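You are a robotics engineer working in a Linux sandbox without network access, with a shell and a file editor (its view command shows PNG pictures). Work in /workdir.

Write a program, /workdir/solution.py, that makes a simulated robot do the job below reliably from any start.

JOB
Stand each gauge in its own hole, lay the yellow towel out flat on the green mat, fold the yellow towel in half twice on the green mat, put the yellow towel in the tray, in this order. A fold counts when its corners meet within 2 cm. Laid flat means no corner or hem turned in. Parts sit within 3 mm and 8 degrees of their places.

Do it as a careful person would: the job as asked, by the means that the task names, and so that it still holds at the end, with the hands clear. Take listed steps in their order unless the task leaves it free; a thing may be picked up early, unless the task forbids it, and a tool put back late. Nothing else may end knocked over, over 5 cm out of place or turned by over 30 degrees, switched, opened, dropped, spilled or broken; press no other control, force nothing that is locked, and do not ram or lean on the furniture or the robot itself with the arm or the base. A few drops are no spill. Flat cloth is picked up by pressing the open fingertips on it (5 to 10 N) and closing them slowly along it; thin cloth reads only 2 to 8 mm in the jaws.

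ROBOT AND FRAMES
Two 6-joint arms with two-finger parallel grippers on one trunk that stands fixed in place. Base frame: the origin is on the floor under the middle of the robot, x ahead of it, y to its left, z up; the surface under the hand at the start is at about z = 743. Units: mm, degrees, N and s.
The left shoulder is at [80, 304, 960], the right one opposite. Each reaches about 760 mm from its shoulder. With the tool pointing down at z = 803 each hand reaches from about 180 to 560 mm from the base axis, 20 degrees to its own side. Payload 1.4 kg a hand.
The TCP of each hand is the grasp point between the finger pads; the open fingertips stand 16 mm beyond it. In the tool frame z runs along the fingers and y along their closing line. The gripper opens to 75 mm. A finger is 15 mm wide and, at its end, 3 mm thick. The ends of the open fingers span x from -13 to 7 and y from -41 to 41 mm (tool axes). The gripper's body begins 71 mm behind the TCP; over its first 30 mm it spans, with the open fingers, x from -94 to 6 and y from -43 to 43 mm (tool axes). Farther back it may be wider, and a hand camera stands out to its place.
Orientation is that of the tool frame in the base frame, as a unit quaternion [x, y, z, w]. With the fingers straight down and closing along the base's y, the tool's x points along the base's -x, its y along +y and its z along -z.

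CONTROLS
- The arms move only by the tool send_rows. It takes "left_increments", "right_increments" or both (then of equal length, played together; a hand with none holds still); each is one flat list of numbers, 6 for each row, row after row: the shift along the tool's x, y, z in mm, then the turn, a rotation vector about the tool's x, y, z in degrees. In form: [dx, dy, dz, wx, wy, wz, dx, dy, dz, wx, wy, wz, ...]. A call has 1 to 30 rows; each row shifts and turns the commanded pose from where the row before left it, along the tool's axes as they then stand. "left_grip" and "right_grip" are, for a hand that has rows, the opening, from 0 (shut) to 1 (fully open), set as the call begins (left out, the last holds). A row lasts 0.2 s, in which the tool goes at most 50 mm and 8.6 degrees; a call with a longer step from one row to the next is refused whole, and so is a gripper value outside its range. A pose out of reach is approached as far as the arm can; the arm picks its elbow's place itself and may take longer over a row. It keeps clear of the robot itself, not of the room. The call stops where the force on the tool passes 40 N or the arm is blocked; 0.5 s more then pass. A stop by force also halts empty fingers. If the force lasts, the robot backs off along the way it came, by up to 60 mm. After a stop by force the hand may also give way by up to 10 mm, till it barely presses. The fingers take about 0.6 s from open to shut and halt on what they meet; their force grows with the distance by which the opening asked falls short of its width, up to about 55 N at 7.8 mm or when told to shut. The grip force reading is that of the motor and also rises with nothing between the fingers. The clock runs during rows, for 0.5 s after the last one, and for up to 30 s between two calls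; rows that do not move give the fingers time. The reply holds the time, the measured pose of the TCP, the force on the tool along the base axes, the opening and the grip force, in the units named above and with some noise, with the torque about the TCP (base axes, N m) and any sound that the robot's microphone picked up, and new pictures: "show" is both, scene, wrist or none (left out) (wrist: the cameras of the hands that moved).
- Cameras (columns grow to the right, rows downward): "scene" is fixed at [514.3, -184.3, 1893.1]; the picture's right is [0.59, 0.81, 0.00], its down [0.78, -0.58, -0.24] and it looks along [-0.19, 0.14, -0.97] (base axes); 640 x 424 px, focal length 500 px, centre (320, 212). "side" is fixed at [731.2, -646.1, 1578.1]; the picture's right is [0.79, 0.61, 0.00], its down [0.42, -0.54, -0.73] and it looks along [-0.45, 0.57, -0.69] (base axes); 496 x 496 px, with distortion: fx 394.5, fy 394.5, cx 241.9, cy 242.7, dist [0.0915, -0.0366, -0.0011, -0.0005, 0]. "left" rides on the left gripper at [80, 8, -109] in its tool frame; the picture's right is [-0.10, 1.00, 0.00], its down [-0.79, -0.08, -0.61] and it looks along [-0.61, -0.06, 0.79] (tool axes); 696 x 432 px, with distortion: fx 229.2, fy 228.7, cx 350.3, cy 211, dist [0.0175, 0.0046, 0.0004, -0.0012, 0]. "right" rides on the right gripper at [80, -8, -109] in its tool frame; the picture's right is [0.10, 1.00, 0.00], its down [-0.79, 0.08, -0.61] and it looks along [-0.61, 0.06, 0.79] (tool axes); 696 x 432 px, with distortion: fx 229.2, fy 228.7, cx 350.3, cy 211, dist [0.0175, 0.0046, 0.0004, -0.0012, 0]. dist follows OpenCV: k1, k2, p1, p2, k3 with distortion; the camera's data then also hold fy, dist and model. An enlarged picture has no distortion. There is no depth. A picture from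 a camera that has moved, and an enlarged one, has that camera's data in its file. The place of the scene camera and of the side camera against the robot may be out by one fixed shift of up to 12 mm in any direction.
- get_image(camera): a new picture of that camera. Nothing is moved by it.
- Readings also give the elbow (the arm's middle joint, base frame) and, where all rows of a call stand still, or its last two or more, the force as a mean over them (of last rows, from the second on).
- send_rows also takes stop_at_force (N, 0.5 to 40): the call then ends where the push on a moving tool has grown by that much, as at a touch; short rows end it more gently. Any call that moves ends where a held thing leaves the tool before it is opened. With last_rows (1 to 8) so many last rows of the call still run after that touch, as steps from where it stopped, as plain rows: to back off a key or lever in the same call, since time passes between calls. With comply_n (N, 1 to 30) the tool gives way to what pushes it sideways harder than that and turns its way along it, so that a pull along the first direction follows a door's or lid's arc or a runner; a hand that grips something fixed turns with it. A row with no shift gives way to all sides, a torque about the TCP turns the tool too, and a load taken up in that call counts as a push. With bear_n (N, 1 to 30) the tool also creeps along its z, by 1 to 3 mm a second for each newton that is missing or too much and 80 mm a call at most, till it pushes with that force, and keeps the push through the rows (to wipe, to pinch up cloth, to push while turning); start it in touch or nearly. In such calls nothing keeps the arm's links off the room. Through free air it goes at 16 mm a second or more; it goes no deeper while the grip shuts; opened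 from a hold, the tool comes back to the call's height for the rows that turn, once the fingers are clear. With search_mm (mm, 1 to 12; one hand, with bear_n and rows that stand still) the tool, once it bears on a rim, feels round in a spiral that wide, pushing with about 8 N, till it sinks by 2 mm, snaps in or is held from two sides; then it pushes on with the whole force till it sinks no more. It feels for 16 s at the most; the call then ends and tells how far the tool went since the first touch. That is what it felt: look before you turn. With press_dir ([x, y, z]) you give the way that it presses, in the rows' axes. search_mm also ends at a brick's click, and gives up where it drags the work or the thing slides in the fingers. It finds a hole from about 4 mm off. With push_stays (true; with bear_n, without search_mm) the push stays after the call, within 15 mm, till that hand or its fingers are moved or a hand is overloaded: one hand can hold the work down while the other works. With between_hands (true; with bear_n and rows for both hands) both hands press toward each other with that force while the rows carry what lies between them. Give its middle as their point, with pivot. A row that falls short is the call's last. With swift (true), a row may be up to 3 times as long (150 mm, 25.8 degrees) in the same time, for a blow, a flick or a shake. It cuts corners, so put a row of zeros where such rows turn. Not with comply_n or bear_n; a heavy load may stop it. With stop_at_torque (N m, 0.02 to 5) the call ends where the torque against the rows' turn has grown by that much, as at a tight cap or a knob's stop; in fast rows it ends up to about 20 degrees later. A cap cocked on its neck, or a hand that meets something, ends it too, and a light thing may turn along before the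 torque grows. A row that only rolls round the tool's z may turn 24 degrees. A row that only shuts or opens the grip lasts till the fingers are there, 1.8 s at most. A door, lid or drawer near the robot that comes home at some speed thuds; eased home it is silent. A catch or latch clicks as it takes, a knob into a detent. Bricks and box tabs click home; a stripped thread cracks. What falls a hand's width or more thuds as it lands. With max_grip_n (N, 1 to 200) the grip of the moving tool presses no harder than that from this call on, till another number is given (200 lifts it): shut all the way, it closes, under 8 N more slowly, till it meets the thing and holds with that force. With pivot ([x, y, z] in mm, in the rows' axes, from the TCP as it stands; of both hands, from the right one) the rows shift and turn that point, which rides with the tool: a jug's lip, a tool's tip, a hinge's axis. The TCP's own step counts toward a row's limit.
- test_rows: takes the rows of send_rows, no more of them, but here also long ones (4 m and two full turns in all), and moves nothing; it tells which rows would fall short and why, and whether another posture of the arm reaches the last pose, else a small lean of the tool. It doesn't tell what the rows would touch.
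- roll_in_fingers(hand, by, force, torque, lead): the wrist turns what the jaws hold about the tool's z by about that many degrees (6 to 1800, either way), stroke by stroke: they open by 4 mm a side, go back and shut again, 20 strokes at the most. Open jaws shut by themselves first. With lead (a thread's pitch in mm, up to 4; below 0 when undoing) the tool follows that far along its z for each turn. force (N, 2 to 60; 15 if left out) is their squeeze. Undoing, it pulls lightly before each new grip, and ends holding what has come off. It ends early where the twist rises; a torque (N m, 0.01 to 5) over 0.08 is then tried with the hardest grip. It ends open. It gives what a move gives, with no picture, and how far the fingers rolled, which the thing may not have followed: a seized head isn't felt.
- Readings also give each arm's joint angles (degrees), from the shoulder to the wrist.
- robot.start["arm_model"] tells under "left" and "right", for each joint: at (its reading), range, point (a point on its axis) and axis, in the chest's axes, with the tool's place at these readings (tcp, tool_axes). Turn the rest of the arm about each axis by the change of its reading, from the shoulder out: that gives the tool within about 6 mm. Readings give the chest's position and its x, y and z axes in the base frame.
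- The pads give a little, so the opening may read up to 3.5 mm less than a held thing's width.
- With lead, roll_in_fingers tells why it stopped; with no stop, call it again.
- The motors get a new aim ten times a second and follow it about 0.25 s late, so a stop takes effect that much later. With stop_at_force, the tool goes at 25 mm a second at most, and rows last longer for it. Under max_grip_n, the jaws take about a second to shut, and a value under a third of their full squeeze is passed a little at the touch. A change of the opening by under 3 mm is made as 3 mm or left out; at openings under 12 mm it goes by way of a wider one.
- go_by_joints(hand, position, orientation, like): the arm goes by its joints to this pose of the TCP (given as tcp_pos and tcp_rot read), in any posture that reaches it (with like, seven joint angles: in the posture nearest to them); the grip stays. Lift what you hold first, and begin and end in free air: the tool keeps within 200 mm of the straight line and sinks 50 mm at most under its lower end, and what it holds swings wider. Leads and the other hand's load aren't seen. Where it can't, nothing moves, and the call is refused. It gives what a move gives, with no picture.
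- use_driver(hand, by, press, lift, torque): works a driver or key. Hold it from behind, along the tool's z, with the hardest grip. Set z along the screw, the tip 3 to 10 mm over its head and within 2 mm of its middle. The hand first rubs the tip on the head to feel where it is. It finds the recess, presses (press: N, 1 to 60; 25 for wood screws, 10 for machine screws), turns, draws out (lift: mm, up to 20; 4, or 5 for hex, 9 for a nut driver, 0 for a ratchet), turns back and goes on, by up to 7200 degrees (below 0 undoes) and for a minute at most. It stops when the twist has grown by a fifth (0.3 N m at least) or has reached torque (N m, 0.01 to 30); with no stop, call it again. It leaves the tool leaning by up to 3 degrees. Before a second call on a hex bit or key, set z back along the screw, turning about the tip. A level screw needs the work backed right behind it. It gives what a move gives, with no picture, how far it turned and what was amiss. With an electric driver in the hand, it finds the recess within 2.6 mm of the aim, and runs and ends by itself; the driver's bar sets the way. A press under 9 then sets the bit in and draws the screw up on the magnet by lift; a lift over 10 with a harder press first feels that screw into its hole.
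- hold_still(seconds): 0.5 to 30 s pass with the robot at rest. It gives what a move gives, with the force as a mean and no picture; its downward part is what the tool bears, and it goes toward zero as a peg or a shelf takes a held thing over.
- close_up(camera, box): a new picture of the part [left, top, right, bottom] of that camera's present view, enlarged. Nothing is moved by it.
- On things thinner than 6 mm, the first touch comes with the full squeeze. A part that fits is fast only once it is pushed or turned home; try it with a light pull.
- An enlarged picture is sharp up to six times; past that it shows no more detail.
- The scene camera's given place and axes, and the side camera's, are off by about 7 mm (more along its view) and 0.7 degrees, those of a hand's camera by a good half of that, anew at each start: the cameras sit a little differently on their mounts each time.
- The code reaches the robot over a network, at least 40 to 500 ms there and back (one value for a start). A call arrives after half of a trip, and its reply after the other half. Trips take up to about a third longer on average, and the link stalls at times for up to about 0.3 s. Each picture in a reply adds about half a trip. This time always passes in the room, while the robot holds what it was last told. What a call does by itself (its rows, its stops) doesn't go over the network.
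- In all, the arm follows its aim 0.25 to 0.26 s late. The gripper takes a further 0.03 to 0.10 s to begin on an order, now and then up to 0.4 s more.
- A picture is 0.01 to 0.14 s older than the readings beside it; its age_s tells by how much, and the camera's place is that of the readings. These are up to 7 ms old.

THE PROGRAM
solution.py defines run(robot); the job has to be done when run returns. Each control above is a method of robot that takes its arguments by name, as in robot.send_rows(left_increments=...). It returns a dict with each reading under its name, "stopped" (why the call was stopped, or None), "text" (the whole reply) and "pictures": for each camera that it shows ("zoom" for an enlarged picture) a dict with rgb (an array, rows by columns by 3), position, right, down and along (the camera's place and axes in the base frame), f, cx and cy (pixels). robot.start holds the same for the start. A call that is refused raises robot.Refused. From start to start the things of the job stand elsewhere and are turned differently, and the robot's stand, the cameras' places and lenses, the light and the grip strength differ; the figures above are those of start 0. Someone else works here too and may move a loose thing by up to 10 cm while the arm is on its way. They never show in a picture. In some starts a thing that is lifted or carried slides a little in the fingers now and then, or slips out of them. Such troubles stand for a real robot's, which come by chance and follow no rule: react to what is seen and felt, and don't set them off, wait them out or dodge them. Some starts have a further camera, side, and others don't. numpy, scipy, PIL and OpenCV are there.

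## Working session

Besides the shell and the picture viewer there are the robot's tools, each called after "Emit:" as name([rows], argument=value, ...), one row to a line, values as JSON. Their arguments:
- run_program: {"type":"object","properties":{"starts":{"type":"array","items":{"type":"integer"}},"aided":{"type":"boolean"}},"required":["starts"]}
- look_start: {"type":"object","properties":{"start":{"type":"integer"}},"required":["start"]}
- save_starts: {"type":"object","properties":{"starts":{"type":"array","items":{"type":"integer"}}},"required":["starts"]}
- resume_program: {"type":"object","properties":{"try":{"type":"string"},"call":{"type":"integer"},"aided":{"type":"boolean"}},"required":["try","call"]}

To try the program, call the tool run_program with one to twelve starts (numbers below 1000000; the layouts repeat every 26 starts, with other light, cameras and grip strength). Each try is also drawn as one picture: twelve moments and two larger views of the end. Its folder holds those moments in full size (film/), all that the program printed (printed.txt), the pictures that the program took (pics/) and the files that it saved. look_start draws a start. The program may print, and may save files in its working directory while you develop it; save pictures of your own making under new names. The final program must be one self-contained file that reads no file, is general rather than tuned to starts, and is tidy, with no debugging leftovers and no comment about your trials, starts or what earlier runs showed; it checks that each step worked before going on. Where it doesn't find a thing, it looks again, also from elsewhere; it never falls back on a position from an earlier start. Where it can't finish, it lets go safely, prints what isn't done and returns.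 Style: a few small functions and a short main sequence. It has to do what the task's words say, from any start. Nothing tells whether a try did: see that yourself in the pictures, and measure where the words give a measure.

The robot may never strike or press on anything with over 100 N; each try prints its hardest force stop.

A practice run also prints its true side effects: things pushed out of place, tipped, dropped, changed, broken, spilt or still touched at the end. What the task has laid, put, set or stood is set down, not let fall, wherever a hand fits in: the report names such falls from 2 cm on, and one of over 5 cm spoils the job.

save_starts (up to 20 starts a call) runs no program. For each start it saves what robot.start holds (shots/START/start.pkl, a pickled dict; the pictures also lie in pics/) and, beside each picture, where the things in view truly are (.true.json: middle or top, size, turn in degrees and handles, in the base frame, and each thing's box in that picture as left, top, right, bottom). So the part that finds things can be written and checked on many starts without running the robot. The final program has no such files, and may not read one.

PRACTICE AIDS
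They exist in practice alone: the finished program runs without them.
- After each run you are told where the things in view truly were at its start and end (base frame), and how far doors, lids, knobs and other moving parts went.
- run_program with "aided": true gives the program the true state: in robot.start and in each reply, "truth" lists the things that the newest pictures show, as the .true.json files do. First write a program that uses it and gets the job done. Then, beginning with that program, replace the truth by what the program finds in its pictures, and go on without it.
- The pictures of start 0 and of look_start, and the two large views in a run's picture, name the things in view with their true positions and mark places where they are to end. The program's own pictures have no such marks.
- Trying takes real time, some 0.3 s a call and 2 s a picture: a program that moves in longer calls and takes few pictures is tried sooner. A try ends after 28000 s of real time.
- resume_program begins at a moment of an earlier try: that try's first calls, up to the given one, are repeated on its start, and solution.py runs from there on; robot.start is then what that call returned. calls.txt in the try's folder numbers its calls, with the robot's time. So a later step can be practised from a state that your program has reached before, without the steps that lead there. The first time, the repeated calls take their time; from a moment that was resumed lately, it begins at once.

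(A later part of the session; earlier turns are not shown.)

```bash
cd /workdir; cat src/h_hold.py
```

```text
# ---------------------------------------------------------------- handling cloth

TIP = np.array([3.0, 0.0, 16.0])
OPENING, BEYOND_HEM, SQUEEZE = 44.0, 6.0, 20.0  # of a pinch: the jaws' opening, the outer finger's place, the force


def tip(arm):
    return apply(arm.pose, TIP)


def tip_pose(p, yaw, tilt, roll=0.0):
    return tool(p, yaw, tilt) @ frame(R=rot(x=roll)) @ frame(-TIP)


def holding(arm, p, yaw, least=0):
    """The pose with the fingertips at p and the least tilt that the arm takes with ease."""
    return max((tip_pose(p, yaw, tilt) for tilt in range(least, 95, 5)), key=lambda T: min(arm.margin(T), 7))


def limbs(arm, T):
    """Balls that cover the hand and the forearm at this pose."""
    q, wrist = arm.joints(T), apply(T, WRIST_IN_TOOL)
    elbow = arm.base + np.r_[(SHOULDER_OUT + UPPER_ARM * toward(q[1])[1]) * toward(q[0]), UPPER_ARM * toward(q[1])[0]]
    joint = apply(frame(wrist, rot(z=q[0]) @ rot(y=q[1] + q[2] + q[3] - 180)), WRIST_DROP * UP)
    forearm = [np.r_[joint + t * (elbow - joint), 78] for t in np.linspace(0, 1, 6)]
    return np.vstack([np.c_[apply(T, HAND[:, :3]), HAND[:, 3]], forearm])


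def apart(poses):
    """The least gap between the two arms."""
    a, b = [limbs(arm, T) for arm, T in poses.items()]
    return (dist(a[:, None, :3], b[:, :3]) - a[:, None, 3] - b[:, 3]).min()


def obstacles(rig):
    """The robot's beam, the block with its gauges, and the tray's walls."""
    walls = [(rig.tray @ flat(*(side * axis * TRAY_HALF), 0), (1 - axis) * TRAY_HALF, 4, TRAY_RIM)
             for axis in np.eye(2) for side in (1, -1)]
    return walls + [BEAM[:2] + (12, 892), (rig.block, BLOCK_HALF, 0, BLOCK_TOP + GAUGE_HEIGHT - HOLE_DEPTH)]


def carried(T, way, ahead, up, lean=0.0):
    """The pose with the fingertips moved on that way and up, and the hand leaning ahead of them."""
    p = apply(T, TIP)
    return frame(p + level(ahead * way, up), rot(*level(lean * normal(way), 0))) @ frame(-p) @ T


def reach_pose(rig, arm, p, yaw, roll=0.0, then=(), least=0):
    """The pose, with its worth, in which the fingertips best get to p on the mat and are then carried on."""
    def option(tilt):
        T = tip_pose(level(p, MAT_Z), yaw, tilt, roll)
        poses = [T, shifted(T, 40 * UP)] + [carried(T, *step) for step in then]
        worth = min(arm.margin(*poses) - 2, 6)
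        return (worth if worth < -6 else min(worth, *(3 * clearance(U, things) - 18 for U in poses))) - tilt / 10, T

    things = obstacles(rig)
    return max(map(option, range(least, 60, 5)), key=first)


def hover(rig, towel, poses, opening):
    """Brings the open fingertips close over the cloth, and makes sure that it is still there."""
    rig.swing({arm: above(arm, T, T[2, 3] + 85) for arm, T in poses.items()}, rest=1,
              grips=dict.fromkeys(poses, opening))
    rig.move({arm: [shifted(T, 20 * UP)] for arm, T in poses.items()}, 100, rest=1)
    if towel is not None and towel.has_moved(rig):
        raise Failed("the towel is no longer where it was seen")


def press(rig, poses, force):
    """Sets the fingertips on the mat, or on the cloth that lies there."""
    rig.move({arm: [shifted(T, 8 * UP)] for arm, T in poses.items()}, 40, rest=1)
    for load, depth in ((0.5, 0), (force / 2, 1), (force, 2)):
        for arm in poses:
            arm.load = -load
        rig.move({arm: [shifted(T, -depth * UP)] for arm, T in poses.items()}, 15, pressing=True, rest=0)


def has_cloth(arm):
    return 0.5 < arm.width < 30


def pinch(rig, towel, poses, opening=OPENING):
    """Presses the open fingertips on the cloth and gathers it into the jaws."""
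    hover(rig, towel, poses, opening)
    press(rig, poses, 7.0)
    touched = {arm: tip(arm)[:2] for arm in poses}  #D
    rig.grip(dict.fromkeys(poses, 0), 8, max_grip_n=SQUEEZE)
    for arm in poses:
        arm.load = 0.0
        OUT(' pinch', arm.name, arm.width, touched[arm] - apply(poses[arm], TIP)[:2], tip(arm) - apply(poses[arm], TIP), 'tilt', int(np.degrees(np.arccos(-poses[arm][2, 2]))))  #D
    if not all(map(has_cloth, poses)):
        raise Failed("the fingers missed the towel")


def lift(rig, arms, by, speed=120):
    for arm in arms:
        arm.load = 0.0
    rig.move({arm: [above(arm, arm.pose, arm.at[2] + by)] for arm in arms}, speed, rest=0)


def release(rig, arms):
    rig.grip(dict.fromkeys(arms, 40), 2)
    lift(rig, arms, 70)


def put_down(rig):
    """After any trouble: lowers onto the mat whatever cloth is still held, and takes the hands off it."""
    for arm in rig.arms:
        arm.load = 0.0
    holders = [arm for arm in rig.arms if has_cloth(arm) and tip(arm)[2] > MAT_Z + 50]
    low = [arm for arm in rig.arms if arm not in holders and tip(arm)[2] < MAT_Z + 70]
    if low:
        release(rig, low)
    if len(holders) == 1:
        rig.swing({arm: parked(arm) for arm in rig.arms if arm not in holders})
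        trail_by_one(rig, holders[0])
    elif holders:
        lay_by_two(rig, 1)


def slide(rig, towel, a, b):
    """Presses a fingertip on the cloth at a and slides it to b."""
    options = [(worth - dist(a, arm.base[:2]) / 50, arm, T) for arm in rig.arms for turn in (0, 45, -45, 90, -90)
               for worth, T in [reach_pose(rig, arm, a, arm.bearing(a) + turn, then=[(b - a, 1, 0)])]]
    _, arm, T = max(options, key=first)
    rig.swing({other: parked(other) for other in rig.arms if other is not arm}, rest=0)
    hover(rig, towel, {arm: T}, 0)
    press(rig, {arm: T}, 4.0)
    goal, lag = shifted(T, level(tip(arm)[:2] + b - 2 * a, -2)), level(min(dist(a, b), 12) * unit(b - a), 0)
    for _ in range(3):
        rig.move({arm: [shifted(goal, lag)]}, 60, pressing=True)
        left = (apply(goal, TIP) - tip(arm))[:2]
        if left @ unit(b - a) < 3:
            break
        lag = lag + level(left, 0)
    OUT(' slide', arm.name, b - a, left)  #D
    lift(rig, [arm], 50)


# ---------------------------------------------------------------- laying the towel out

def room_across(rig, half, gap=25):
    """The y nearest to the robot's middle at which cloth of this half width lies on the mat, clear of the block."""
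    left = min(rig.mat[1] + MAT_HALF, apply(rig.block, rectangle(BLOCK_HALF, 0))[:, 1].min())
    least = rig.mat[1] - MAT_HALF + half
    return max(min(max(0, least + 22), left - half - gap), least)


def pinch_poses(rig, arm, hem, inward):
    """Poses for a pinch at the hem, the outer finger a little lower and beyond it; each with its worth."""
    p, options = hem + (OPENING / 2 - BEYOND_HEM) * inward, []
    for way, turn, least in product((1, -1), (0, 15, -15, 30, -30), (0, 30)):
        worth, T = reach_pose(rig, arm, p, heading(inward) + 90 * way + turn, 3.0 * way, least=least)
        options.append((worth - abs(turn) / 12, T, way))
    return [option for option in options if option[0] > -6]


def pair_worth(towel, a, b):
    """How well the towel is likely to hang open from two corners: best from the ends of a long hem that lie clean."""
    def near(length, to):
        return np.exp(-((length - to) / 40) ** 2)

    span, (length, bend) = dist(a.at, b.at), min(towel.edge(a, b), towel.edge(b, a))
    plain, clean, spread = np.clip((45 - bend) / 20, 0, 1), np.clip([a.worth, b.worth], -3, 2), towel.open > 0.92
    long = max(0.75 * near(span, LONG - 20), plain * near(length, LONG - 15)) * (7.5 if spread or clean.min() > -1 else 5.5)
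    short = plain * near(length, SHORT - 10) * (-3 if spread else 6.5)
    return clean.sum() + long + short + span / 300 - 5 * (span > LONG + 25)


def both_at(rig, x, y, z, span, turn):
    least = 25 * (turn > 0 and span < 290)
    return {arm: holding(arm, (x, y + arm.side * span / 2, z), -turn * arm.side, least) for arm in rig.arms}


def both_along(rig, points):
    poses = [both_at(rig, *point) for point in points]
    return {arm: [pose[arm] for pose in poses] for arm in rig.arms}


def lifted(rig, span, way):
    """Where the hands hold the towel up for stretching: x, y, z, their distance, and how far they are turned in."""
    return 400, room_across(rig, LONG / 2) / 2, 1000, max(span - 10, 200), 40 if way > 0 else 10


def passes(start, end):
    """Whether the arms keep clear of each other when they swing from these poses to those."""
    joints = {arm: (arm.joints(start[arm]), arm.joints(end[arm])) for arm in start}
    return all(apart({arm: arm.true_pose(a + t * (b - a), arm.errors) for arm, (a, b) in joints.items()}) > 20
               for t in np.linspace(0, 1, 8))


def plan_pair(rig, towel, corners, poses):
    """The best two corners to take: the hands' poses, and the way to trail the towel (1 is away from the robot)."""
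    options = []
    for a, b in permutations(corners, 2):
        worth, way = pair_worth(towel, a, b), -1 if cross(b.at - a.at, towel.middle - a.at) > 0 else 1
        up = both_at(rig, *lifted(rig, dist(a.at, b.at) - 50, way))
        for (ease, A, left_way), (also, B, right_way) in product(poses[rig.left, a], poses[rig.right, b]):
            ease, also = ease - 2 * (left_way < 0), also - 2 * (right_way > 0)
            options.append((worth + min(ease, also) / 4 + (ease + also) / 16, {rig.left: A, rig.right: B}, way, up))
    for worth, both, way, up in sorted(options, key=first, reverse=True)[:1500]:
        if worth > -2 and apart(both) > 20 and passes(both, up):
            OUT('PAIR', worth, [TRUE_CORNER(T) for T in both.values()], way, 'corners', [(TRUE_CORNER(frame(level(c.at, 0))), round(float(c.worth), 1)) for c in corners])  #D
            return both, way
    return None, 1


def stretch(rig, way):
    """Lifts the towel and draws the hands apart till it holds them back. Gives their distance then."""
    x, y, z, span, turn = lifted(rig, dist(tip(rig.left), tip(rig.right)), way)
    rig.swing(both_at(rig, x, y, z, span, turn), degrees=6, pressing=True)
    for span in np.arange(min(span + 20, 460), 480, 25):
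        rig.move(both_along(rig, [(x, y, z, span, turn)]), 80, pressing=True, rest=1)
        reached = dist(tip(rig.left), tip(rig.right))
        if span - reached > 14:
            break
    return max(reached - 4, 195)


def lay_points(rig, span, way):
    """The course of two hands that lay the hanging towel down, trailing it over the mat."""
    hang = np.interp(span, (230, 310, 370, 410), (LONG, SHORT, SHORT, 230)) - 27
    near = max(rig.mat[0] - MAT_HALF + 15, 285) if hang < 300 else max(rig.mat[0] - MAT_HALF - 10, 255)
    start, end = (near - 25, near + hang) if way > 0 else (near + hang + 55, near + 27)
    y = room_across(rig, span / 2 + 25, 25 if hang < 300 else 95)
    OUT(' LAY', span, hang, way, y)  #D
    return [(start, y, MAT_Z + hang + 35, span, 45 * (way > 0))] + [
        (start + t * (end - start), y, MAT_Z + max((1 - 1.08 * t) * hang + 15, 14), span, 45 * way * max(way, t))
        for t in np.linspace(0.1, 1, 10)]


def lay_by_two(rig, way):
    """Stretches the towel between the hands and lays it down."""
    points = lay_points(rig, stretch(rig, way), way)
    rig.swing(both_at(rig, *points[0]), degrees=6, pressing=True)
    rig.move(both_along(rig, points[1:]), 130, pressing=True)
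    OUT(' laid', [tip(a) for a in rig.arms], [a.width for a in rig.arms])  #D
    release(rig, rig.arms)


def trail_by_one(rig, arm):
    """Lets the towel hang from one hand and lays it down across the mat."""
    x, y = max(rig.mat[0] - MAT_HALF + 130, 380), room_across(rig, 215)
    route = [(x, y - arm.side * (170 - 370 * t), 1180 - min(t * 450, 420)) for t in np.linspace(0, 1, 10)]
    route = [holding(arm, p, arm.bearing(p)) for p in route]
    rig.swing({arm: route[0]}, degrees=6)
    rig.move({arm: route[1:]}, 150)
    release(rig, [arm])


def plan_one(rig, towel, poses):
    """The best pose for one hand to take a corner, or else any part of the outline."""
    options = [(min(corner.worth, 2) + ease / 4, arm, T) for (arm, corner), some in poses.items() for ease, T, _ in some]
    options = options or [(ease, arm, T) for arm in rig.arms for p in towel.rim[::100]
                          for ease, T, _ in pinch_poses(rig, arm, p, unit(towel.middle - p))]
    if not options:
        raise Failed("the towel is out of reach")
    OUT('ONE', [TRUE_CORNER(max(options, key=first)[2])])  #D
    return dict([max(options, key=first)[1:]])


class Spreader:
    """Works the towel toward lying flat, and keeps from making the same try over and over."""

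    def __init__(self, folded=False):
        self.folded, self.lays, self.smoothed, self.doubted, self.chance = folded, 0, 0, [], np.random.default_rng()

    def is_flat(self, rig, towel):
        sheet, slack = Sheet(towel, (SHORT, LONG)), 6 * (self.smoothed > 0) + self.lays / 4
        return towel.open > 0.96 and in_place(rig, sheet) and max(sheet.short.max(), 2 - sheet.off.min()) < 10 + slack

    def work(self, rig, towel):
        sheet = Sheet(towel, (SHORT, LONG))
        if towel.open > 0.92 and in_place(rig, sheet) and -25 < sheet.off.min() and sheet.blunt.max() < 32 and self.smoothed < 2:
            self.smoothed += 1
            smooth(rig, towel)
        else:
            self.lays, self.smoothed = self.lays + 1, 0
            self.lay_anew(rig, towel)

    def lay_anew(self, rig, towel):
        """Lays the towel down anew: by two corners if such show, else by one."""
        for corner in towel.corners:
            corner.worth = min(corner.worth, 2.5) - sum(doubt for doubt, p in self.doubted if dist(corner.at, p) < 40)
            corner.worth += self.chance.normal(0, np.clip((self.lays - 4) / 4, 0, 1.5))
        corners = sorted(towel.corners, key=lambda corner: -corner.worth)[:7]
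        poses = {(arm, corner): pinch_poses(rig, arm, corner.at, corner.inward) for arm in rig.arms for corner in corners}
        both, way = (None, 1) if self.folded else plan_pair(rig, towel, corners, poses)
        both = both or plan_one(rig, towel, poses)
        self.doubted += [(1.5, apply(T, TIP)[:2]) for T in both.values()]
        pinch(rig, towel, both)
        lift(rig, both, 45, 80)
        self.folded, self.doubted = False, []
        if len(both) == 1:
            return trail_by_one(rig, *both)
        lay_by_two(rig, way)
        self.doubted = [(1.0, tip(arm)[:2]) for arm in rig.arms]


def on_mat(rig, points):
    return np.abs(apply(inv(flat(*rig.mat)), level(points, 0))[:, :2]).max() < MAT_HALF + 3


def in_place(rig, sheet):
    """Whether the towel lies on the mat with its long hems across, within reach for folding."""
    return on_mat(rig, sheet.corners) and abs(sheet.yaw) < 20 and 370 < sheet.middle[0] < 510


def smooth(rig, towel):
    """Unrolls the corners that are tucked under, and draws out those that fall short."""
    sheet = Sheet(towel, (SHORT, LONG))
    for k in np.flatnonzero(sheet.blunt > 9):
        start = sheet.tips[k] - 45 * sheet.outward[k]
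        slide(rig, towel, start, start - (15 + 2 * sheet.blunt[k]) * sheet.outward[k])
        towel = None
    if towel is None:
        towel = see_towel(rig)
        sheet = Sheet(towel, (SHORT, LONG))
        SHEET(sheet)  #D
    for k in np.flatnonzero((sheet.short > 9) & (sheet.short < 90)):
        slide(rig, towel, sheet.tips[k] - 22 * sheet.outward[k], sheet.corners[k] - 20 * sheet.outward[k])
        towel = None


# ---------------------------------------------------------------- folding, and the tray

LEAN = 25.0  # degrees by which a hand that trails cloth leans ahead of its fingertips
TAKEN, FROM_HEMS = 40.0, 62.0  # how much of an end goes into the jaws, and how far from the long hems


def drape(hang, end, drag):
    """The course of the fingertips, as (ahead, up, lean), that lowers hanging cloth and trails it flat behind them."""
    start = end - hang - drag
    course = (start, hang + 50), (start, hang + 25), (start + 18, hang - 3), (start + drag + 18, hang - 20), (end, 11)
    return [(ahead, up, LEAN) for ahead, up in course]


def stroke_off(rig, arms, way, by):
    """Opens the jaws and strokes the edge that they held down."""
    rig.grip(dict.fromkeys(arms, 24), 2)
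    rig.move({arm: [carried(arm.pose, way, by, 0, -LEAN / 2), carried(arm.pose, way, by + 5, 60, -LEAN / 2)]
              for arm in arms}, 60, rest=0)


def fold(rig, towel, spots, way, opening, end):
    """Lifts the towel by its centre line, so that the halves hang together, and lays them down with the fold ahead."""
    half = max(towel.width(p, way) for p in spots.values()) / 2
    course = [(0, 15, 0), (0, half + 10, LEAN)] + drape(half - opening / 2, end, 45)
    poses = {}
    for arm, p in spots.items():
        worth, poses[arm] = max((reach_pose(rig, arm, p, heading(way) + turn, then=[(way, *step) for step in course[1:]])
                                 for turn in (90, -90)), key=first)
        OUT('FOLD', arm.name, worth, heading(-poses[arm][:, 0]))  #D
    pinch(rig, towel, poses, opening)
    TRUTH(rig, 'pinched'); OUT(' tips', [tip(a) for a in poses]); KEEP('mid', rig.look('scene', level(towel.rim, CLOTH_Z), 10))  #D
    for a in poses: KEEP('mid', rig.look(a.name))  #D
    taut = {arm: 2 * unit(level(p - towel.middle, 0)) * (len(spots) > 1) for arm, p in spots.items()}
    routes = {arm: [carried(shifted(T, taut[arm]), way, *step) for step in course] for arm, T in poses.items()}
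    rig.move({arm: route[:3] for arm, route in routes.items()}, 80, rest=4)
    TRUTH(rig, 'hanging'); OUT(' tips', [tip(a) for a in poses], [a.width for a in poses])  #D
    rig.move({arm: route[3:] for arm, route in routes.items()}, 70)
    TRUTH(rig, 'laid')  #D
    stroke_off(rig, poses, way, opening / 2 + 20)


def fold_first(rig, towel):
    """Folds long hem on long hem, with a hand at each short one."""
    sheet = Sheet(towel, (SHORT, LONG))
    ends = {arm: arm.side * sheet.axes[1] for arm in rig.arms}
    spots = {arm: sheet.middle + (towel.reach(sheet.middle, out) - 18) * out for arm, out in ends.items()}
    fold(rig, towel, spots, -sheet.axes[0], OPENING, sheet.middle[0] - 345)


def pinch_end(rig, towel, arm, p, way):
    """Pins the layers at p with one finger, and sweeps their end up against it with the other."""
    T = tip_pose(level(p, MAT_Z), heading(way) - 90, 0, -3.0)
    start = carried(T, way, -(TAKEN + 10) / 2, 0)
    OUT(' end', arm.margin(start), clearance(start, obstacles(rig)))  #D
    hover(rig, towel, {arm: start}, TAKEN + 10)
    press(rig, {arm: start}, 7.0)
    rig.move({arm: [carried(T, way, 6, -2)]}, 40, pressing=True, grips={arm: 0}, max_grip_n=SQUEEZE, rest=5)
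    OUT(' swept', arm.width)  #D
    if arm.width > 7:
        rig.grip({arm: 0}, max_grip_n=200)
        OUT(' hard', arm.width)  #D
    arm.load = 0.0
    if not has_cloth(arm):
        raise Failed("the fingers missed the towel")
    return shifted(T, 12 * UP)


def see_corner(rig, arm, guess):
    """The pose of the strip's far corner on its open side, as the hand's camera sees it near the guess."""
    view = rig.look(arm.name, apply(guess, rectangle((70, 100), CLOTH_Z) - (0, 30, 0)))
    mask = towel_mask(view.rgb)
    KEEP('corner', view)  #D
    towel = None if mask is None else Towel(arm.name, view, mask)
    for corner in sorted(towel.corners, key=lambda corner: dist(corner.at, guess[:2, 3])) if towel else ():
        along = fit_line(np.roll(towel.rim, -corner.index, axis=0)[-90:-20])[1]
        at = corner.at + (view.eye[:2] - corner.at) * 6 / (view.eye[2] - CLOTH_Z)
        OUT(' corner', at - guess[:2, 3], heading(along) - 90, at)  #D
        if dist(at, guess[:2, 3]) < 70 and along @ guess[:2, 1] > 0.94:
            return flat(*at, heading(along) - 90)
    return guess


def flap_route(arm, corner):
    """The poses that carry the strip's end over to that corner. The hand leans ahead as far as it can reach,
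    so that the cloth gathered in the jaws falls open forward."""
    def route(lean, roll):
        back, up = 15 * toward(lean)
        course = ((-300, 150, 0), (-208, 143, 0.2), (-173, 118, 0.45), (-100, 45, 0.75), (-70, 25, 1), (4 - TAKEN, 12, 1),
                  (4 - TAKEN - back, 12 + up, 1), (-12, 12 + up, 1), (14, 35, 0.7), (20, 90, 0.2))
        return [corner @ frame((-FROM_HEMS, ahead, MAT_Z + height), rot(y=-share * roll) @ rot(x=-share * lean))
                @ tip_pose((0, 0, 0), 0, 0) for ahead, height, share in course]

    leans = sorted(product(range(10, 60, 5), (0, 15, 30)), key=lambda angles: angles[1] / 3 - angles[0])
    OUT(' lean', max(leans, key=lambda angles: min(arm.margin(*route(*angles)[3:]), 1)))  #D
    return max((route(*angles) for angles in leans), key=lambda poses: min(arm.margin(*poses[3:]), 1))


def fold_second(rig, towel):
    """Draws the strip toward the tray by its end, and carries that end over onto the other."""
    arm, sheet = rig.right, Sheet(towel, (SHORT / 2, LONG))
    out, way = sheet.axes
    p = sheet.middle - (LONG / 2 - 25) * way
    p = p + (towel.reach(p, out) - FROM_HEMS) * out
    p = p - (towel.reach(p, -way) - TAKEN) * way
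    corner = flat(*(p + FROM_HEMS * out + (rig.mat[1] + 5 - p[1]) / way[1] * way), sheet.yaw)
    raised = pinch_end(rig, towel, arm, p, way)
    rig.move({arm: [raised] + flap_route(arm, corner)[:2]}, 100)
    route = flap_route(arm, see_corner(rig, arm, corner))
    rig.move({arm: route[2:6]}, 70)
    TRUTH(rig, 'laid'); OUT('   w', arm.width, tip(arm)); side_look(rig, tip(arm)[:2], 20, 80)  #D
    rig.move({arm: route[6:7]}, 60, grips={arm: 30}, rest=3)
    rig.move({arm: route[7:]}, 60, rest=0)


def is_folded(towel, size):
    """Whether the outline is that of the folded towel, with no layer standing out farther than its corners may."""
    sheet, half = Sheet(towel, size), np.divide(size, 2)
    over = [[towel.width(sheet.middle + side * (half[1 - k] - 22) * sheet.axes[1 - k], sheet.axes[k]) - size[k]
             for side in (-1, 1)] for k in (0, 1)]
    SHEET(sheet); OUT('FOLDED', size, np.array(over).ravel(), MEET())  #D
    return np.abs(over).max() < 30


def put_in_tray(rig, towel):
    """Takes the folded towel by its last fold, and draws it over the rim and across the tray."""
    def over(tray, short, up, lean):
        T = tip_pose(level(tray[:2, 3], TRAY_FLOOR), heading(tray[:, 0]), 0)
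        return carried(T, -tray[:2, 1], TRAY_HALF[1] - short, up, lean)

    arm, sheet = rig.right, Sheet(towel, (SHORT / 2, LONG / 2))
    way = sheet.axes[1]
    raised = pinch_end(rig, towel, arm, sheet.middle - (towel.reach(sheet.middle, -way) - TAKEN + 2) * way, way)
    tray = see_tray(rig)
    rig.move({arm: [raised, carried(raised, -way, 10, 35, 10), over(tray, 235, 55, 20), over(tray, 100, 50, 20)]}, 80)
    TRUTH(rig, 'half'); OUT('   w', arm.width)  #D
    rig.move({arm: [over(tray, 45, 35, 0), over(tray, 14, 12, -20)]}, 60)
    TRUTH(rig, 'in'); OUT('   w', arm.width); side_look(rig, tray[:2, 3], 20, 110)  #D
    rig.move({arm: [over(tray, 24, 16, -20)]}, 60, grips={arm: 22}, rest=3)
    rig.move({arm: [over(tray, 30, 90, 0)]}, 60, rest=0)


def is_in_tray(rig, towel):
    inside = apply(inv(see_tray(rig)), level(towel.rim, 0))[:, :2]
    OUT('END', inside.min(0), inside.max(0))  #D
    return (np.abs(inside) < TRAY_HALF + 5).all() and is_folded(towel, (LONG / 2, SHORT / 2))


def lay_fold_and_stow(rig, done):
    """Does the towel's steps in their order, and goes back to laying it flat when one of them has not held."""
    spreader, steps = Spreader(), (fold_first, fold_second, put_in_tray)
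    checks = (lambda towel: spreader.is_flat(rig, towel), lambda towel: is_folded(towel, (SHORT / 2, LONG)),
              lambda towel: is_folded(towel, (SHORT / 2, LONG / 2)), lambda towel: is_in_tray(rig, towel))
    stage = 0
    for _ in range(TOWEL_ROUNDS):
        try:
            towel = see_towel(rig)
            if towel.open > 0.9: SHEET(Sheet(towel, (SHORT, LONG)))  #D
            if not checks[stage](towel):
                stage, spreader = 0, Spreader(folded=True) if stage else spreader
                done[1:] = []
                spreader.work(rig, towel)
                continue
            done[1 + stage:] = [JOB[1 + stage]]
            OUT('DONE', done[-1])  #D
            if stage == len(steps):
                return
            steps[stage](rig, towel)
            stage += 1
        except Failed as trouble:
            OUT('TROUBLE', str(trouble)[:80])  #D
            put_down(rig)
    raise Failed("the towel would not take its shape")


JOB = ("stand the gauges", "FLAT", "fold 1", "fold 2", "tray")
```

```bash
cd /workdir; cat src/a_core.py
```

```text
from itertools import permutations, product

import cv2
import numpy as np
from scipy import ndimage
from scipy.optimize import least_squares, linear_sum_assignment
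from scipy.spatial.transform import Rotation

TABLE_Z, MAT_Z, MAT_HALF = 740.0, 743.0, 260.0
UP = np.array([0.0, 0.0, 1.0])


class Failed(Exception):
    """A step could not be done."""


# ---------------------------------------------------------------- geometry

def rot(x=0.0, y=0.0, z=0.0):
    return cv2.Rodrigues(np.radians([x, y, z]).astype(float))[0]


def rotvec(R):
    """Rotation vector in degrees, exact for tiny turns too."""
    v = np.array([R[2, 1] - R[1, 2], R[0, 2] - R[2, 0], R[1, 0] - R[0, 1]]) / 2
    if np.trace(R) > 2.99:
        return np.degrees(v * (1 + v @ v / 6))
    return np.degrees(cv2.Rodrigues(R)[0].ravel())


def frame(p=(0, 0, 0), R=None):
    T = np.eye(4)
    T[:3, 3] = p
    T[:3, :3] = np.eye(3) if R is None else R
    return T


def twist(x):
    return frame(x[:3], rot(*x[3:6]))


def flat(x, y, yaw, z=0.0):
    return frame((x, y, z), rot(z=yaw))


def inv(T):
    return frame(-T[:3, :3].T @ T[:3, 3], T[:3, :3].T)


def apply(T, points):
    return np.asarray(points, float) @ T[:3, :3].T + T[:3, 3]


def shifted(T, by):
    return frame(T[:3, 3] + by, T[:3, :3])


def blend(A, B, t):
    turn = rot(*(t * rotvec(A[:3, :3].T @ B[:3, :3])))
    return frame(A[:3, 3] + t * (B[:3, 3] - A[:3, 3]), A[:3, :3] @ turn)


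def unit(v):
    return v / (np.linalg.norm(v, axis=-1, keepdims=True) + 1e-12)


def dist(a, b):
    return np.linalg.norm(np.subtract(a, b), axis=-1)


def heading(v):
    return np.degrees(np.arctan2(v[1], v[0]))


def toward(angle):
    return np.array([np.cos(np.radians(angle)), np.sin(np.radians(angle))])


def wrap(angle):
    return (angle + 180) % 360 - 180


def tool(p, yaw=0.0, tilt=0.0):
    """Tool pose with level jaws, the fingers leaning by tilt from straight down toward yaw."""
    return frame(p, rot(z=yaw) @ rot(y=-tilt) @ np.diag([-1.0, 1.0, -1.0]))


# ---------------------------------------------------------------- cameras

class View:
    """A picture with the pose of its camera."""

    def __init__(self, pic):
        self.rgb = pic["rgb"]
        u, _, vt = np.linalg.svd(np.array([pic["right"], pic["down"], pic["along"]]).T)
        self.pose = self.read = frame(pic["position"], u @ vt)
        self.f = pic["f"]
        self.K = np.array([[self.f, 0, pic["cx"]], [0, pic.get("fy", self.f), pic["cy"]], [0, 0, 1.0]])
        self.dist = np.array(pic.get("dist", np.zeros(5)), float)

    @property
    def eye(self):
        return self.pose[:3, 3]

    def pixels(self, points, pose=None):
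        p = apply(inv(self.pose if pose is None else pose), points)
        x, y = p[..., 0] / np.maximum(p[..., 2], 1), p[..., 1] / np.maximum(p[..., 2], 1)
        k1, k2, p1, p2, k3 = self.dist
        r = np.minimum(x * x + y * y, 6.0)
        g = 1 + r * (k1 + r * (k2 + r * k3))
        u, v = x * g + 2 * p1 * x * y + p2 * (r + 2 * x * x), y * g + p1 * (r + 2 * y * y) + 2 * p2 * x * y
        return np.stack([self.f * u + self.K[0, 2] - 0.5, self.K[1, 1] * v + self.K[1, 2] - 0.5], -1)

    def rays(self, pixels):
        """Unit rays in the camera's own axes."""
        n = cv2.undistortPoints(np.asarray(pixels, float).reshape(-1, 1, 2) + 0.5, self.K, self.dist).reshape(-1, 2)
        return unit(np.c_[n, np.ones(len(n))])

    def on_level(self, pixels, z):
        d = self.rays(pixels) @ self.pose[:3, :3].T
        return self.eye + d * ((z - self.eye[2]) / np.minimum(d[:, 2], -1e-3))[:, None]

    def shows(self, pixels, margin=0):
        size = np.array(self.rgb.shape[1::-1])
        return ((pixels >= margin) & (pixels <= size - 1 - margin)).all(-1)

    def from_above(self, image, centre, half, z, step):
        """The image laid onto a level plane: columns along x, rows along y."""
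        g = np.arange(-half, half, step)
        x, y = np.meshgrid(g + centre[0], g + centre[1])
        m = self.pixels(np.dstack([x, y, np.full_like(x, z)])).astype(np.float32)
        return cv2.remap(image, m[..., 0], m[..., 1], cv2.INTER_LINEAR)


def sample(image, pixels):
    return ndimage.map_coordinates(image, [pixels[..., 1], pixels[..., 0]], order=1, mode="nearest")


class Colours:
    """Masks of the things' colours in a picture."""

    def __init__(self, rgb, blur=0.8):
        r, g, b = cv2.GaussianBlur(rgb.astype(np.float32), (0, 0), blur).transpose(2, 0, 1)
        self.light = (r + g + b) / 3
        total = r + g + b + 15
        self.greenness, self.warmth = (g - (r + b) / 2) / total, (r - b) / total
        self.redness, self.yellowness = (r - g) / total, (g - b) / total
        self.green = (self.greenness > 0.04) & (self.redness < -0.04)
        self.red = (self.redness > 0.22) & (self.yellowness < 0.08)
        self.yellow = (self.yellowness > 0.15) & (self.redness > 0)
        self.oak = (self.warmth > 0.06) & (self.yellowness > 0.015) & (self.redness > 0) & ~self.red & ~self.yellow


def blobs(mask, least):
    """The connected parts of a mask, the largest first."""
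    _, labels, stats, _ = cv2.connectedComponentsWithStats(mask.astype(np.uint8))
    order = 1 + np.argsort(-stats[1:, cv2.CC_STAT_AREA])
    return [labels == i for i in order if stats[i, cv2.CC_STAT_AREA] >= least]


def outline(mask):
    contours, _ = cv2.findContours(mask.astype(np.uint8), cv2.RETR_EXTERNAL, cv2.CHAIN_APPROX_NONE)
    return max(contours, key=cv2.contourArea)[:, 0].astype(float)


def find_edges(field, pixels, normals, reach):
    """Where the field falls most steeply along each normal: the pixels, and by how much it falls."""
    s = np.arange(-reach - 1, reach + 1.01, 0.25)
    values = sample(field, pixels[:, None] + s[:, None] * normals[:, None])
    fall = values[:, :-8] - values[:, 8:]
    near = np.abs(np.arange(fall.shape[1]) - fall.argmax(1)[:, None]) < 7
    weight = np.clip(fall - 0.6 * fall.max(1, keepdims=True), 0, None) * near
    return pixels + normals * (weight @ s[4:-4] / (weight.sum(1) + 1e-9))[:, None], fall.max(1)


# ---------------------------------------------------------------- arms

SHOULDER_OUT, UPPER_ARM, FOREARM, WRIST_DROP, ELBOW_STRAIGHT = 20.0, 264.0, 252.3, 74.0, 13.76
WRIST_IN_TOOL = np.array([-44.0, 0.0, -166.3])
JOINT_LOW = np.array([-140.0, -80.0, 29.0, -86.0, -86.0, -116.0])
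JOINT_HIGH = np.array([140.0, 115.0, 170.0, 86.0, 86.0, 116.0])
PLAY = np.array([0.165, 0, 0, 0, 0, 0])  # degrees by which a joint trails its motor
SOFTNESS = np.array([0.72, 0.72, 0.72, 5.7, 5.7, 5.7])  # degrees for each N m
BEAM = (flat(50, 0, 0), (112, 432), 0, 885)
# Balls (x, y, z, radius) in the tool frame that cover the fingers, the gripper's body, the wrist and the camera.
HAND = np.array([(x, side * y, z, r) for side in (1, -1) for x, y, z, r in (
    (3, 14, 12, 5), (-9, 14, 12, 5), (-5, 16, -5, 11), (-10, 20, -35, 16), (-15, 30, -75, 22), (-65, 25, -90, 30))]
    + [(-44, 0, -130, 40), (-44, 0, -166, 45), (30, 4, -109, 10), (55, 6, -109, 8), (80, 8, -109, 17)], float)


def clearance(T, things, balls=HAND):
    """The least gap between the hand and the things, each an upright rounded box: (place, half size, radius, top)."""
    centres, gaps = apply(T, balls[:, :3]), []
    for place, half, radius, top in things:
        out = np.linalg.norm(np.maximum(np.abs(apply(inv(place), centres)[:, :2]) - half, 0), axis=1) - radius
        gaps.append(np.hypot(np.maximum(out, 0), np.maximum(centres[:, 2] - top, 0)))
    return (np.array(gaps) - balls[:, 3]).min()


class Arm:
    """Kinematics of one arm. Its errors: six joint offsets, a shift of its base, and the seat of its camera."""

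    def __init__(self, name, start):
        self.name = name
        self.side = 1 if name == "left" else -1
        points = np.add(start["arm_model"][name]["point"], start["chest position"])
        self.base = np.r_[points[0, :2], points[1, 2]]
        self.errors, self.command, self.held, self.load, self.sag = np.zeros(15), None, None, 0.0, np.zeros(6)
        self.usual, self.lately, self.run, self.q = np.zeros((2, 6)), np.zeros((2, 6)), np.zeros(6), np.zeros(6)
        self.read(start)
        self.mount = inv(self.forward(self.motors)) @ View(start["pictures"][name]).read

    def read(self, reply):
        turn = Rotation.from_quat(reply[self.name + "_tcp_rot"]).as_matrix()
        self.follow(frame(reply[self.name + "_tcp_pos"], turn))
        self.width, self.angles = reply[self.name + "_width"], list(reply[self.name + "_joint angles"])

    def follow(self, T):
        """Takes in the tool's pose as the motors tell it."""
        self.motors = self.solve(T)
        self.q = np.clip(self.q, self.motors - PLAY, self.motors + PLAY)

    def forward(self, q):
        a, b, c = np.radians([q[1], q[1] + q[2] - ELBOW_STRAIGHT, q[1] + q[2] + q[3] - 180])
        out = SHOULDER_OUT + UPPER_ARM * np.sin(a) + FOREARM * np.sin(b) - WRIST_DROP * np.sin(c)
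        up = UPPER_ARM * np.cos(a) + FOREARM * np.cos(b) - WRIST_DROP * np.cos(c)
        R = rot(z=q[0]) @ rot(y=np.degrees(c)) @ rot(x=q[4]) @ rot(z=q[5]) @ np.diag([-1.0, 1.0, -1.0])
        return frame(self.base + np.r_[out * toward(q[0]), up] - R @ WRIST_IN_TOOL, R)

    def solve(self, T):
        wrist = apply(T, WRIST_IN_TOOL) - self.base
        M = rot(z=-heading(wrist)) @ T[:3, :3] @ np.diag([-1.0, 1.0, -1.0])
        pitch = np.arctan2(M[0, 2], M[2, 2])
        out = np.hypot(*wrist[:2]) - SHOULDER_OUT + WRIST_DROP * np.sin(pitch)
        up = wrist[2] + WRIST_DROP * np.cos(pitch)
        cosine = (out ** 2 + up ** 2 - UPPER_ARM ** 2 - FOREARM ** 2) / (2 * UPPER_ARM * FOREARM)
        bend = np.arccos(np.clip(cosine, -1, 1))
        lift = np.arctan2(out, up) - np.arctan2(FOREARM * np.sin(bend), UPPER_ARM + FOREARM * np.cos(bend))
        q = np.degrees([0, lift, bend, pitch - lift - bend, -np.arcsin(np.clip(M[1, 2], -1, 1)),
                        np.arctan2(M[1, 0], M[1, 1])])
        return q + [heading(wrist), 0, ELBOW_STRAIGHT - 100 * max(cosine - 1, 0), 180 - ELBOW_STRAIGHT, 0, 0]

    def true_pose(self, q, errors):
        return shifted(self.forward(q + errors[:6]), errors[6:9])

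    def true_camera(self, q, errors):
        return self.true_pose(q, errors) @ self.mount @ twist(errors[9:])

    @property
    def pose(self):
        return self.true_pose(self.q, self.errors)

    @property
    def at(self):
        return self.pose[:3, 3]

    def joints(self, T):
        return self.solve(shifted(T, -self.errors[6:9])) - self.errors[:6]

    def margin(self, *poses):
        """Degrees left to the nearest joint limit."""
        q = np.array([self.joints(T) for T in poses])
        return min((q - JOINT_LOW).min(), (JOINT_HIGH - q).min())

    def upright(self, p, yaw, least=0):
        """The pose at p with the least tilt that the arm takes with ease."""
        poses = [tool(p, yaw, tilt) for tilt in range(least, 95, 5)]
        return max(poses, key=lambda T: min(self.margin(T), 4))

    def bearing(self, p):
        return heading(np.subtract(p[:2], self.base[:2]))

    def lead(self, q, way):
        """Degrees by which each joint's aim has to lie ahead of it to move it that way (1 or -1)."""
        out = dist(apply(self.forward(q), WRIST_IN_TOOL)[:2], self.base[:2]) / 500
        friction = np.array([0.42, 0.1 + 1.8 * out, 0.95, 1.25, 1.15, 0.8])
        return way * (friction + PLAY) - [0, 0.25, 0.2, 0.15, 0, 0] + np.where(way > 0, *(self.usual + self.lately))

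    def aims(self, path):
        """Joint aims that make the joints follow the path in spite of their friction and the load."""
        aims, last, lead = [self.command], self.q, np.clip(self.command - self.sag - self.q, -4, 4)
        for q in np.clip(path, JOINT_LOW, JOINT_HIGH):
            way, share = np.where(q > last, 1, -1), np.minimum(np.abs(q - last) / 0.1, 1)
            self.lately = self.lately * np.exp(-np.abs(q - last) / 3)
            self.run = np.where(way * self.run > 0, self.run, self.run * (1 - share)) + q - last
            lead = lead + share * (self.lead(q, way) - lead)
            levers = np.degrees([self.forward(q + turn)[2, 3] - self.forward(q)[2, 3] for turn in np.eye(6)]) / 1000
            self.sag = SOFTNESS * levers * self.load
            aims.append(q + lead + self.sag)
            last = q
        self.command, self.q = aims[-1], last - self.run
        return aims

    def learn(self, before):
        """After a free move, the joints that moved show how much lead they take."""
        way = np.where(self.run > 0, 1, -1)
        more = np.clip(self.command - self.sag - self.q - self.lead(self.q, way), -0.8, 0.8)
        sure = ((np.abs(self.q - before) > 0.15) | (more * way > 0)) & (np.abs(self.run) > 0.1)
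        sure = np.array([way > 0, way < 0]) & sure
        self.lately = self.lately + sure * more
        lasting = 0.15 * sure * self.lately
        self.usual, self.lately = self.usual + lasting, self.lately - lasting


def steps_between(A, B, mm, degrees):
    return max(dist(A[:3, 3], B[:3, 3]) / mm, np.linalg.norm(rotvec(A[:3, :3].T @ B[:3, :3])) / degrees)


def eased(path):
    """The path from its second point on, slowing down at the end."""
    return path[1:-1] + [path[-1] + share * (path[-2] - path[-1]) for share in (0.4, 0.1, 0)]


def row(A, B):
    step = inv(A) @ B
    return [float(v) for v in np.r_[step[:3, 3], rotvec(step[:3, :3])]]


class Rig:
    """The robot: two arms, their cameras and the fixed cameras."""

    def __init__(self, robot):
        self.robot = robot
        self.left, self.right = self.arms = [Arm(name, robot.start) for name in ("left", "right")]
        self.plain = {name: View(pic) for name, pic in robot.start["pictures"].items()}
        self.fixed = {name: view.read for name, view in self.plain.items() if name in ("scene", "side")}
        self.mat, self.tray, self.block = None, None, None

    def call(self, control, **arguments):
        reply = getattr(self.robot, control)(**arguments)
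        for arm in self.arms:
            arm.read(reply)
        return reply

    def camera(self, name):
        arm = self.left if name == "left" else self.right
        return self.fixed[name] if name in self.fixed else arm.true_camera(arm.q, arm.errors)

    def look(self, camera, around=None, margin=8):
        """A picture; with points given, enlarged to the part that shows them."""
        if around is None:
            view = View(self.robot.get_image(camera=camera)["pictures"][camera])
        else:
            pixels = self.plain[camera].pixels(around, self.camera(camera))
            size = np.array(self.plain[camera].rgb.shape[1::-1])
            middle = np.clip((pixels.min(0) + pixels.max(0)) / 2, 0, size)
            half = np.maximum((pixels.max(0) - pixels.min(0)) / 2 + margin, size / 12)
            box = np.r_[np.maximum(middle - half, 0), np.minimum(middle + half, size)]
            view = View(self.robot.close_up(camera=camera, box=[int(v) for v in box])["pictures"]["zoom"])
        for arm in self.arms:
            if arm.name == camera:
                arm.follow(view.read @ inv(arm.mount))
                view.q = arm.q
        view.pose = self.camera(camera)
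        return view

    def take_command(self, arm):
        """Aims the arm at where it stands, so that the pose which the rows start from is known."""
        T, arm.command = arm.forward(arm.q + arm.sag), arm.q + arm.sag
        try:
            self.call("go_by_joints", hand=arm.name, position=T[:3, 3].tolist(), like=arm.angles,
                      orientation=Rotation.from_matrix(T[:3, :3]).as_quat().tolist())
        except self.robot.Refused as e:
            DEBUG('refused', e)

    def play(self, paths, grips=None, rest=2, pressing=False, **options):
        """Runs joint paths of equal length, one point a row."""
        for arm in paths:
            if arm.command is None:
                self.take_command(arm)
        if rest:
            paths = {arm: eased([arm.q] + path) for arm, path in paths.items()}
        before = {arm: arm.q for arm in paths}
        aims = {arm: arm.aims(path) for arm, path in paths.items()}
        rows = {arm: [] for arm in paths}
        for k in range(len(next(iter(paths.values())))):
            ends = {arm: (arm.forward(q[k]), arm.forward(q[k + 1])) for arm, q in aims.items()}
            n = 1 + int(max(steps_between(A, B, 49, 8.4) for A, B in ends.values()))
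            for arm, (A, B) in ends.items():
                rows[arm] += [row(blend(A, B, i / n), blend(A, B, (i + 1) / n)) for i in range(n)]
        for arm in paths:
            rows[arm] += [[0.0] * 6] * rest
        for arm, width in (grips or {}).items():
            options[arm.name + "_grip"] = float(np.clip(width / 75, 0, 1))
        for k in range(0, len(next(iter(rows.values()))), 30):
            part = {arm.name + "_increments": sum(r[k:k + 30], []) for arm, r in rows.items()}
            stopped = self.call("send_rows", **part, **options)["stopped"]
            if stopped:
                for arm in paths:
                    arm.command = None
                raise Failed(stopped)
        for arm, path in paths.items():
            DEBUG_MOVE(arm, paths[arm], rest, pressing)
        off = {arm: np.abs(arm.q - np.clip(path[-1], JOINT_LOW, JOINT_HIGH)).max() for arm, path in paths.items()}
        if max(off.values()) > 15:
            DEBUG('held back', off.values())
            for arm in paths:
                arm.command = None
            raise Failed("an arm was held back")
        for arm in paths if rest and not pressing else ():
            if off[arm] < 2.5:
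                arm.learn(before[arm])
            else:
                OUT('astray', arm.name, paths[arm][-1], arm.q - paths[arm][-1])
                arm.command = None

    def move(self, routes, speed=200.0, wiggle=0.0, **options):
        """Takes each hand straight from pose to pose of its route, all in step, swaying sideways by wiggle mm."""
        paths, last = {arm: [] for arm in routes}, {arm: arm.pose for arm in routes}
        for k in range(len(next(iter(routes.values())))):
            n = 1 + int(max(steps_between(last[arm], r[k], speed / 5, speed / 28) for arm, r in routes.items()))
            for arm, route in routes.items():
                paths[arm] += [arm.joints(blend(last[arm], route[k], (i + 1) / n)) for i in range(n)]
                last[arm] = route[k]
        for arm, path in paths.items():
            for k, q in enumerate(path[:-1]):
                q[0] += (-1) ** (k // 2) * np.degrees(wiggle / dist(arm.at[:2], arm.base[:2]))
        self.play(paths, **options)

    def swing(self, goals, degrees=7.0, **options):
        """Takes the hands to their goals by turning each joint evenly, without dipping or nearing the robot's beam."""
        turns = {arm: arm.joints(T) - arm.q for arm, T in goals.items()}
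        shares = np.linspace(0, 1, 2 + int(np.abs(list(turns.values())).max() / degrees))[1:]
        paths = {arm: [] for arm in goals}
        for arm, goal in goals.items():
            gap = min(30, clearance(arm.pose, [BEAM]), clearance(goal, [BEAM]))
            for t in shares:
                T = arm.true_pose(arm.q + t * turns[arm], arm.errors)
                dip = (1 - t) * arm.at[2] + t * goal[2, 3] - T[2, 3]
                lifts = [shifted(T, (max(dip, 0) + lift) * UP) for lift in range(0, 100, 10)]
                paths[arm].append(arm.joints(next((T for T in lifts if clearance(T, [BEAM]) > gap - 1), lifts[-1])))
        self.play(paths, **options)

    def settle(self, goals, within=1.5, tries=3):
        """Takes out what is left of the hands' errors after a move."""
        for _ in range(tries):
            off = {arm: [T] for arm, T in goals.items() if steps_between(arm.pose, T, within, within * 0.7) > 1}
            if off:
                self.move(off, 60, rest=1)

    def grip(self, widths, rows=4, **options):
        """Sets the jaws while the hands stand still."""
        still = {arm.name + "_increments": [0.0] * 6 * rows for arm in widths}
        grips = {arm.name + "_grip": float(np.clip(w / 75, 0, 1)) for arm, w in widths.items() if w is not None}
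        reply = self.call("send_rows", **still, **grips, **options)
        for arm in widths if reply["stopped"] else ():
            arm.command, arm.load, arm.sag = None, 0.0, np.zeros(6)
        return reply
```

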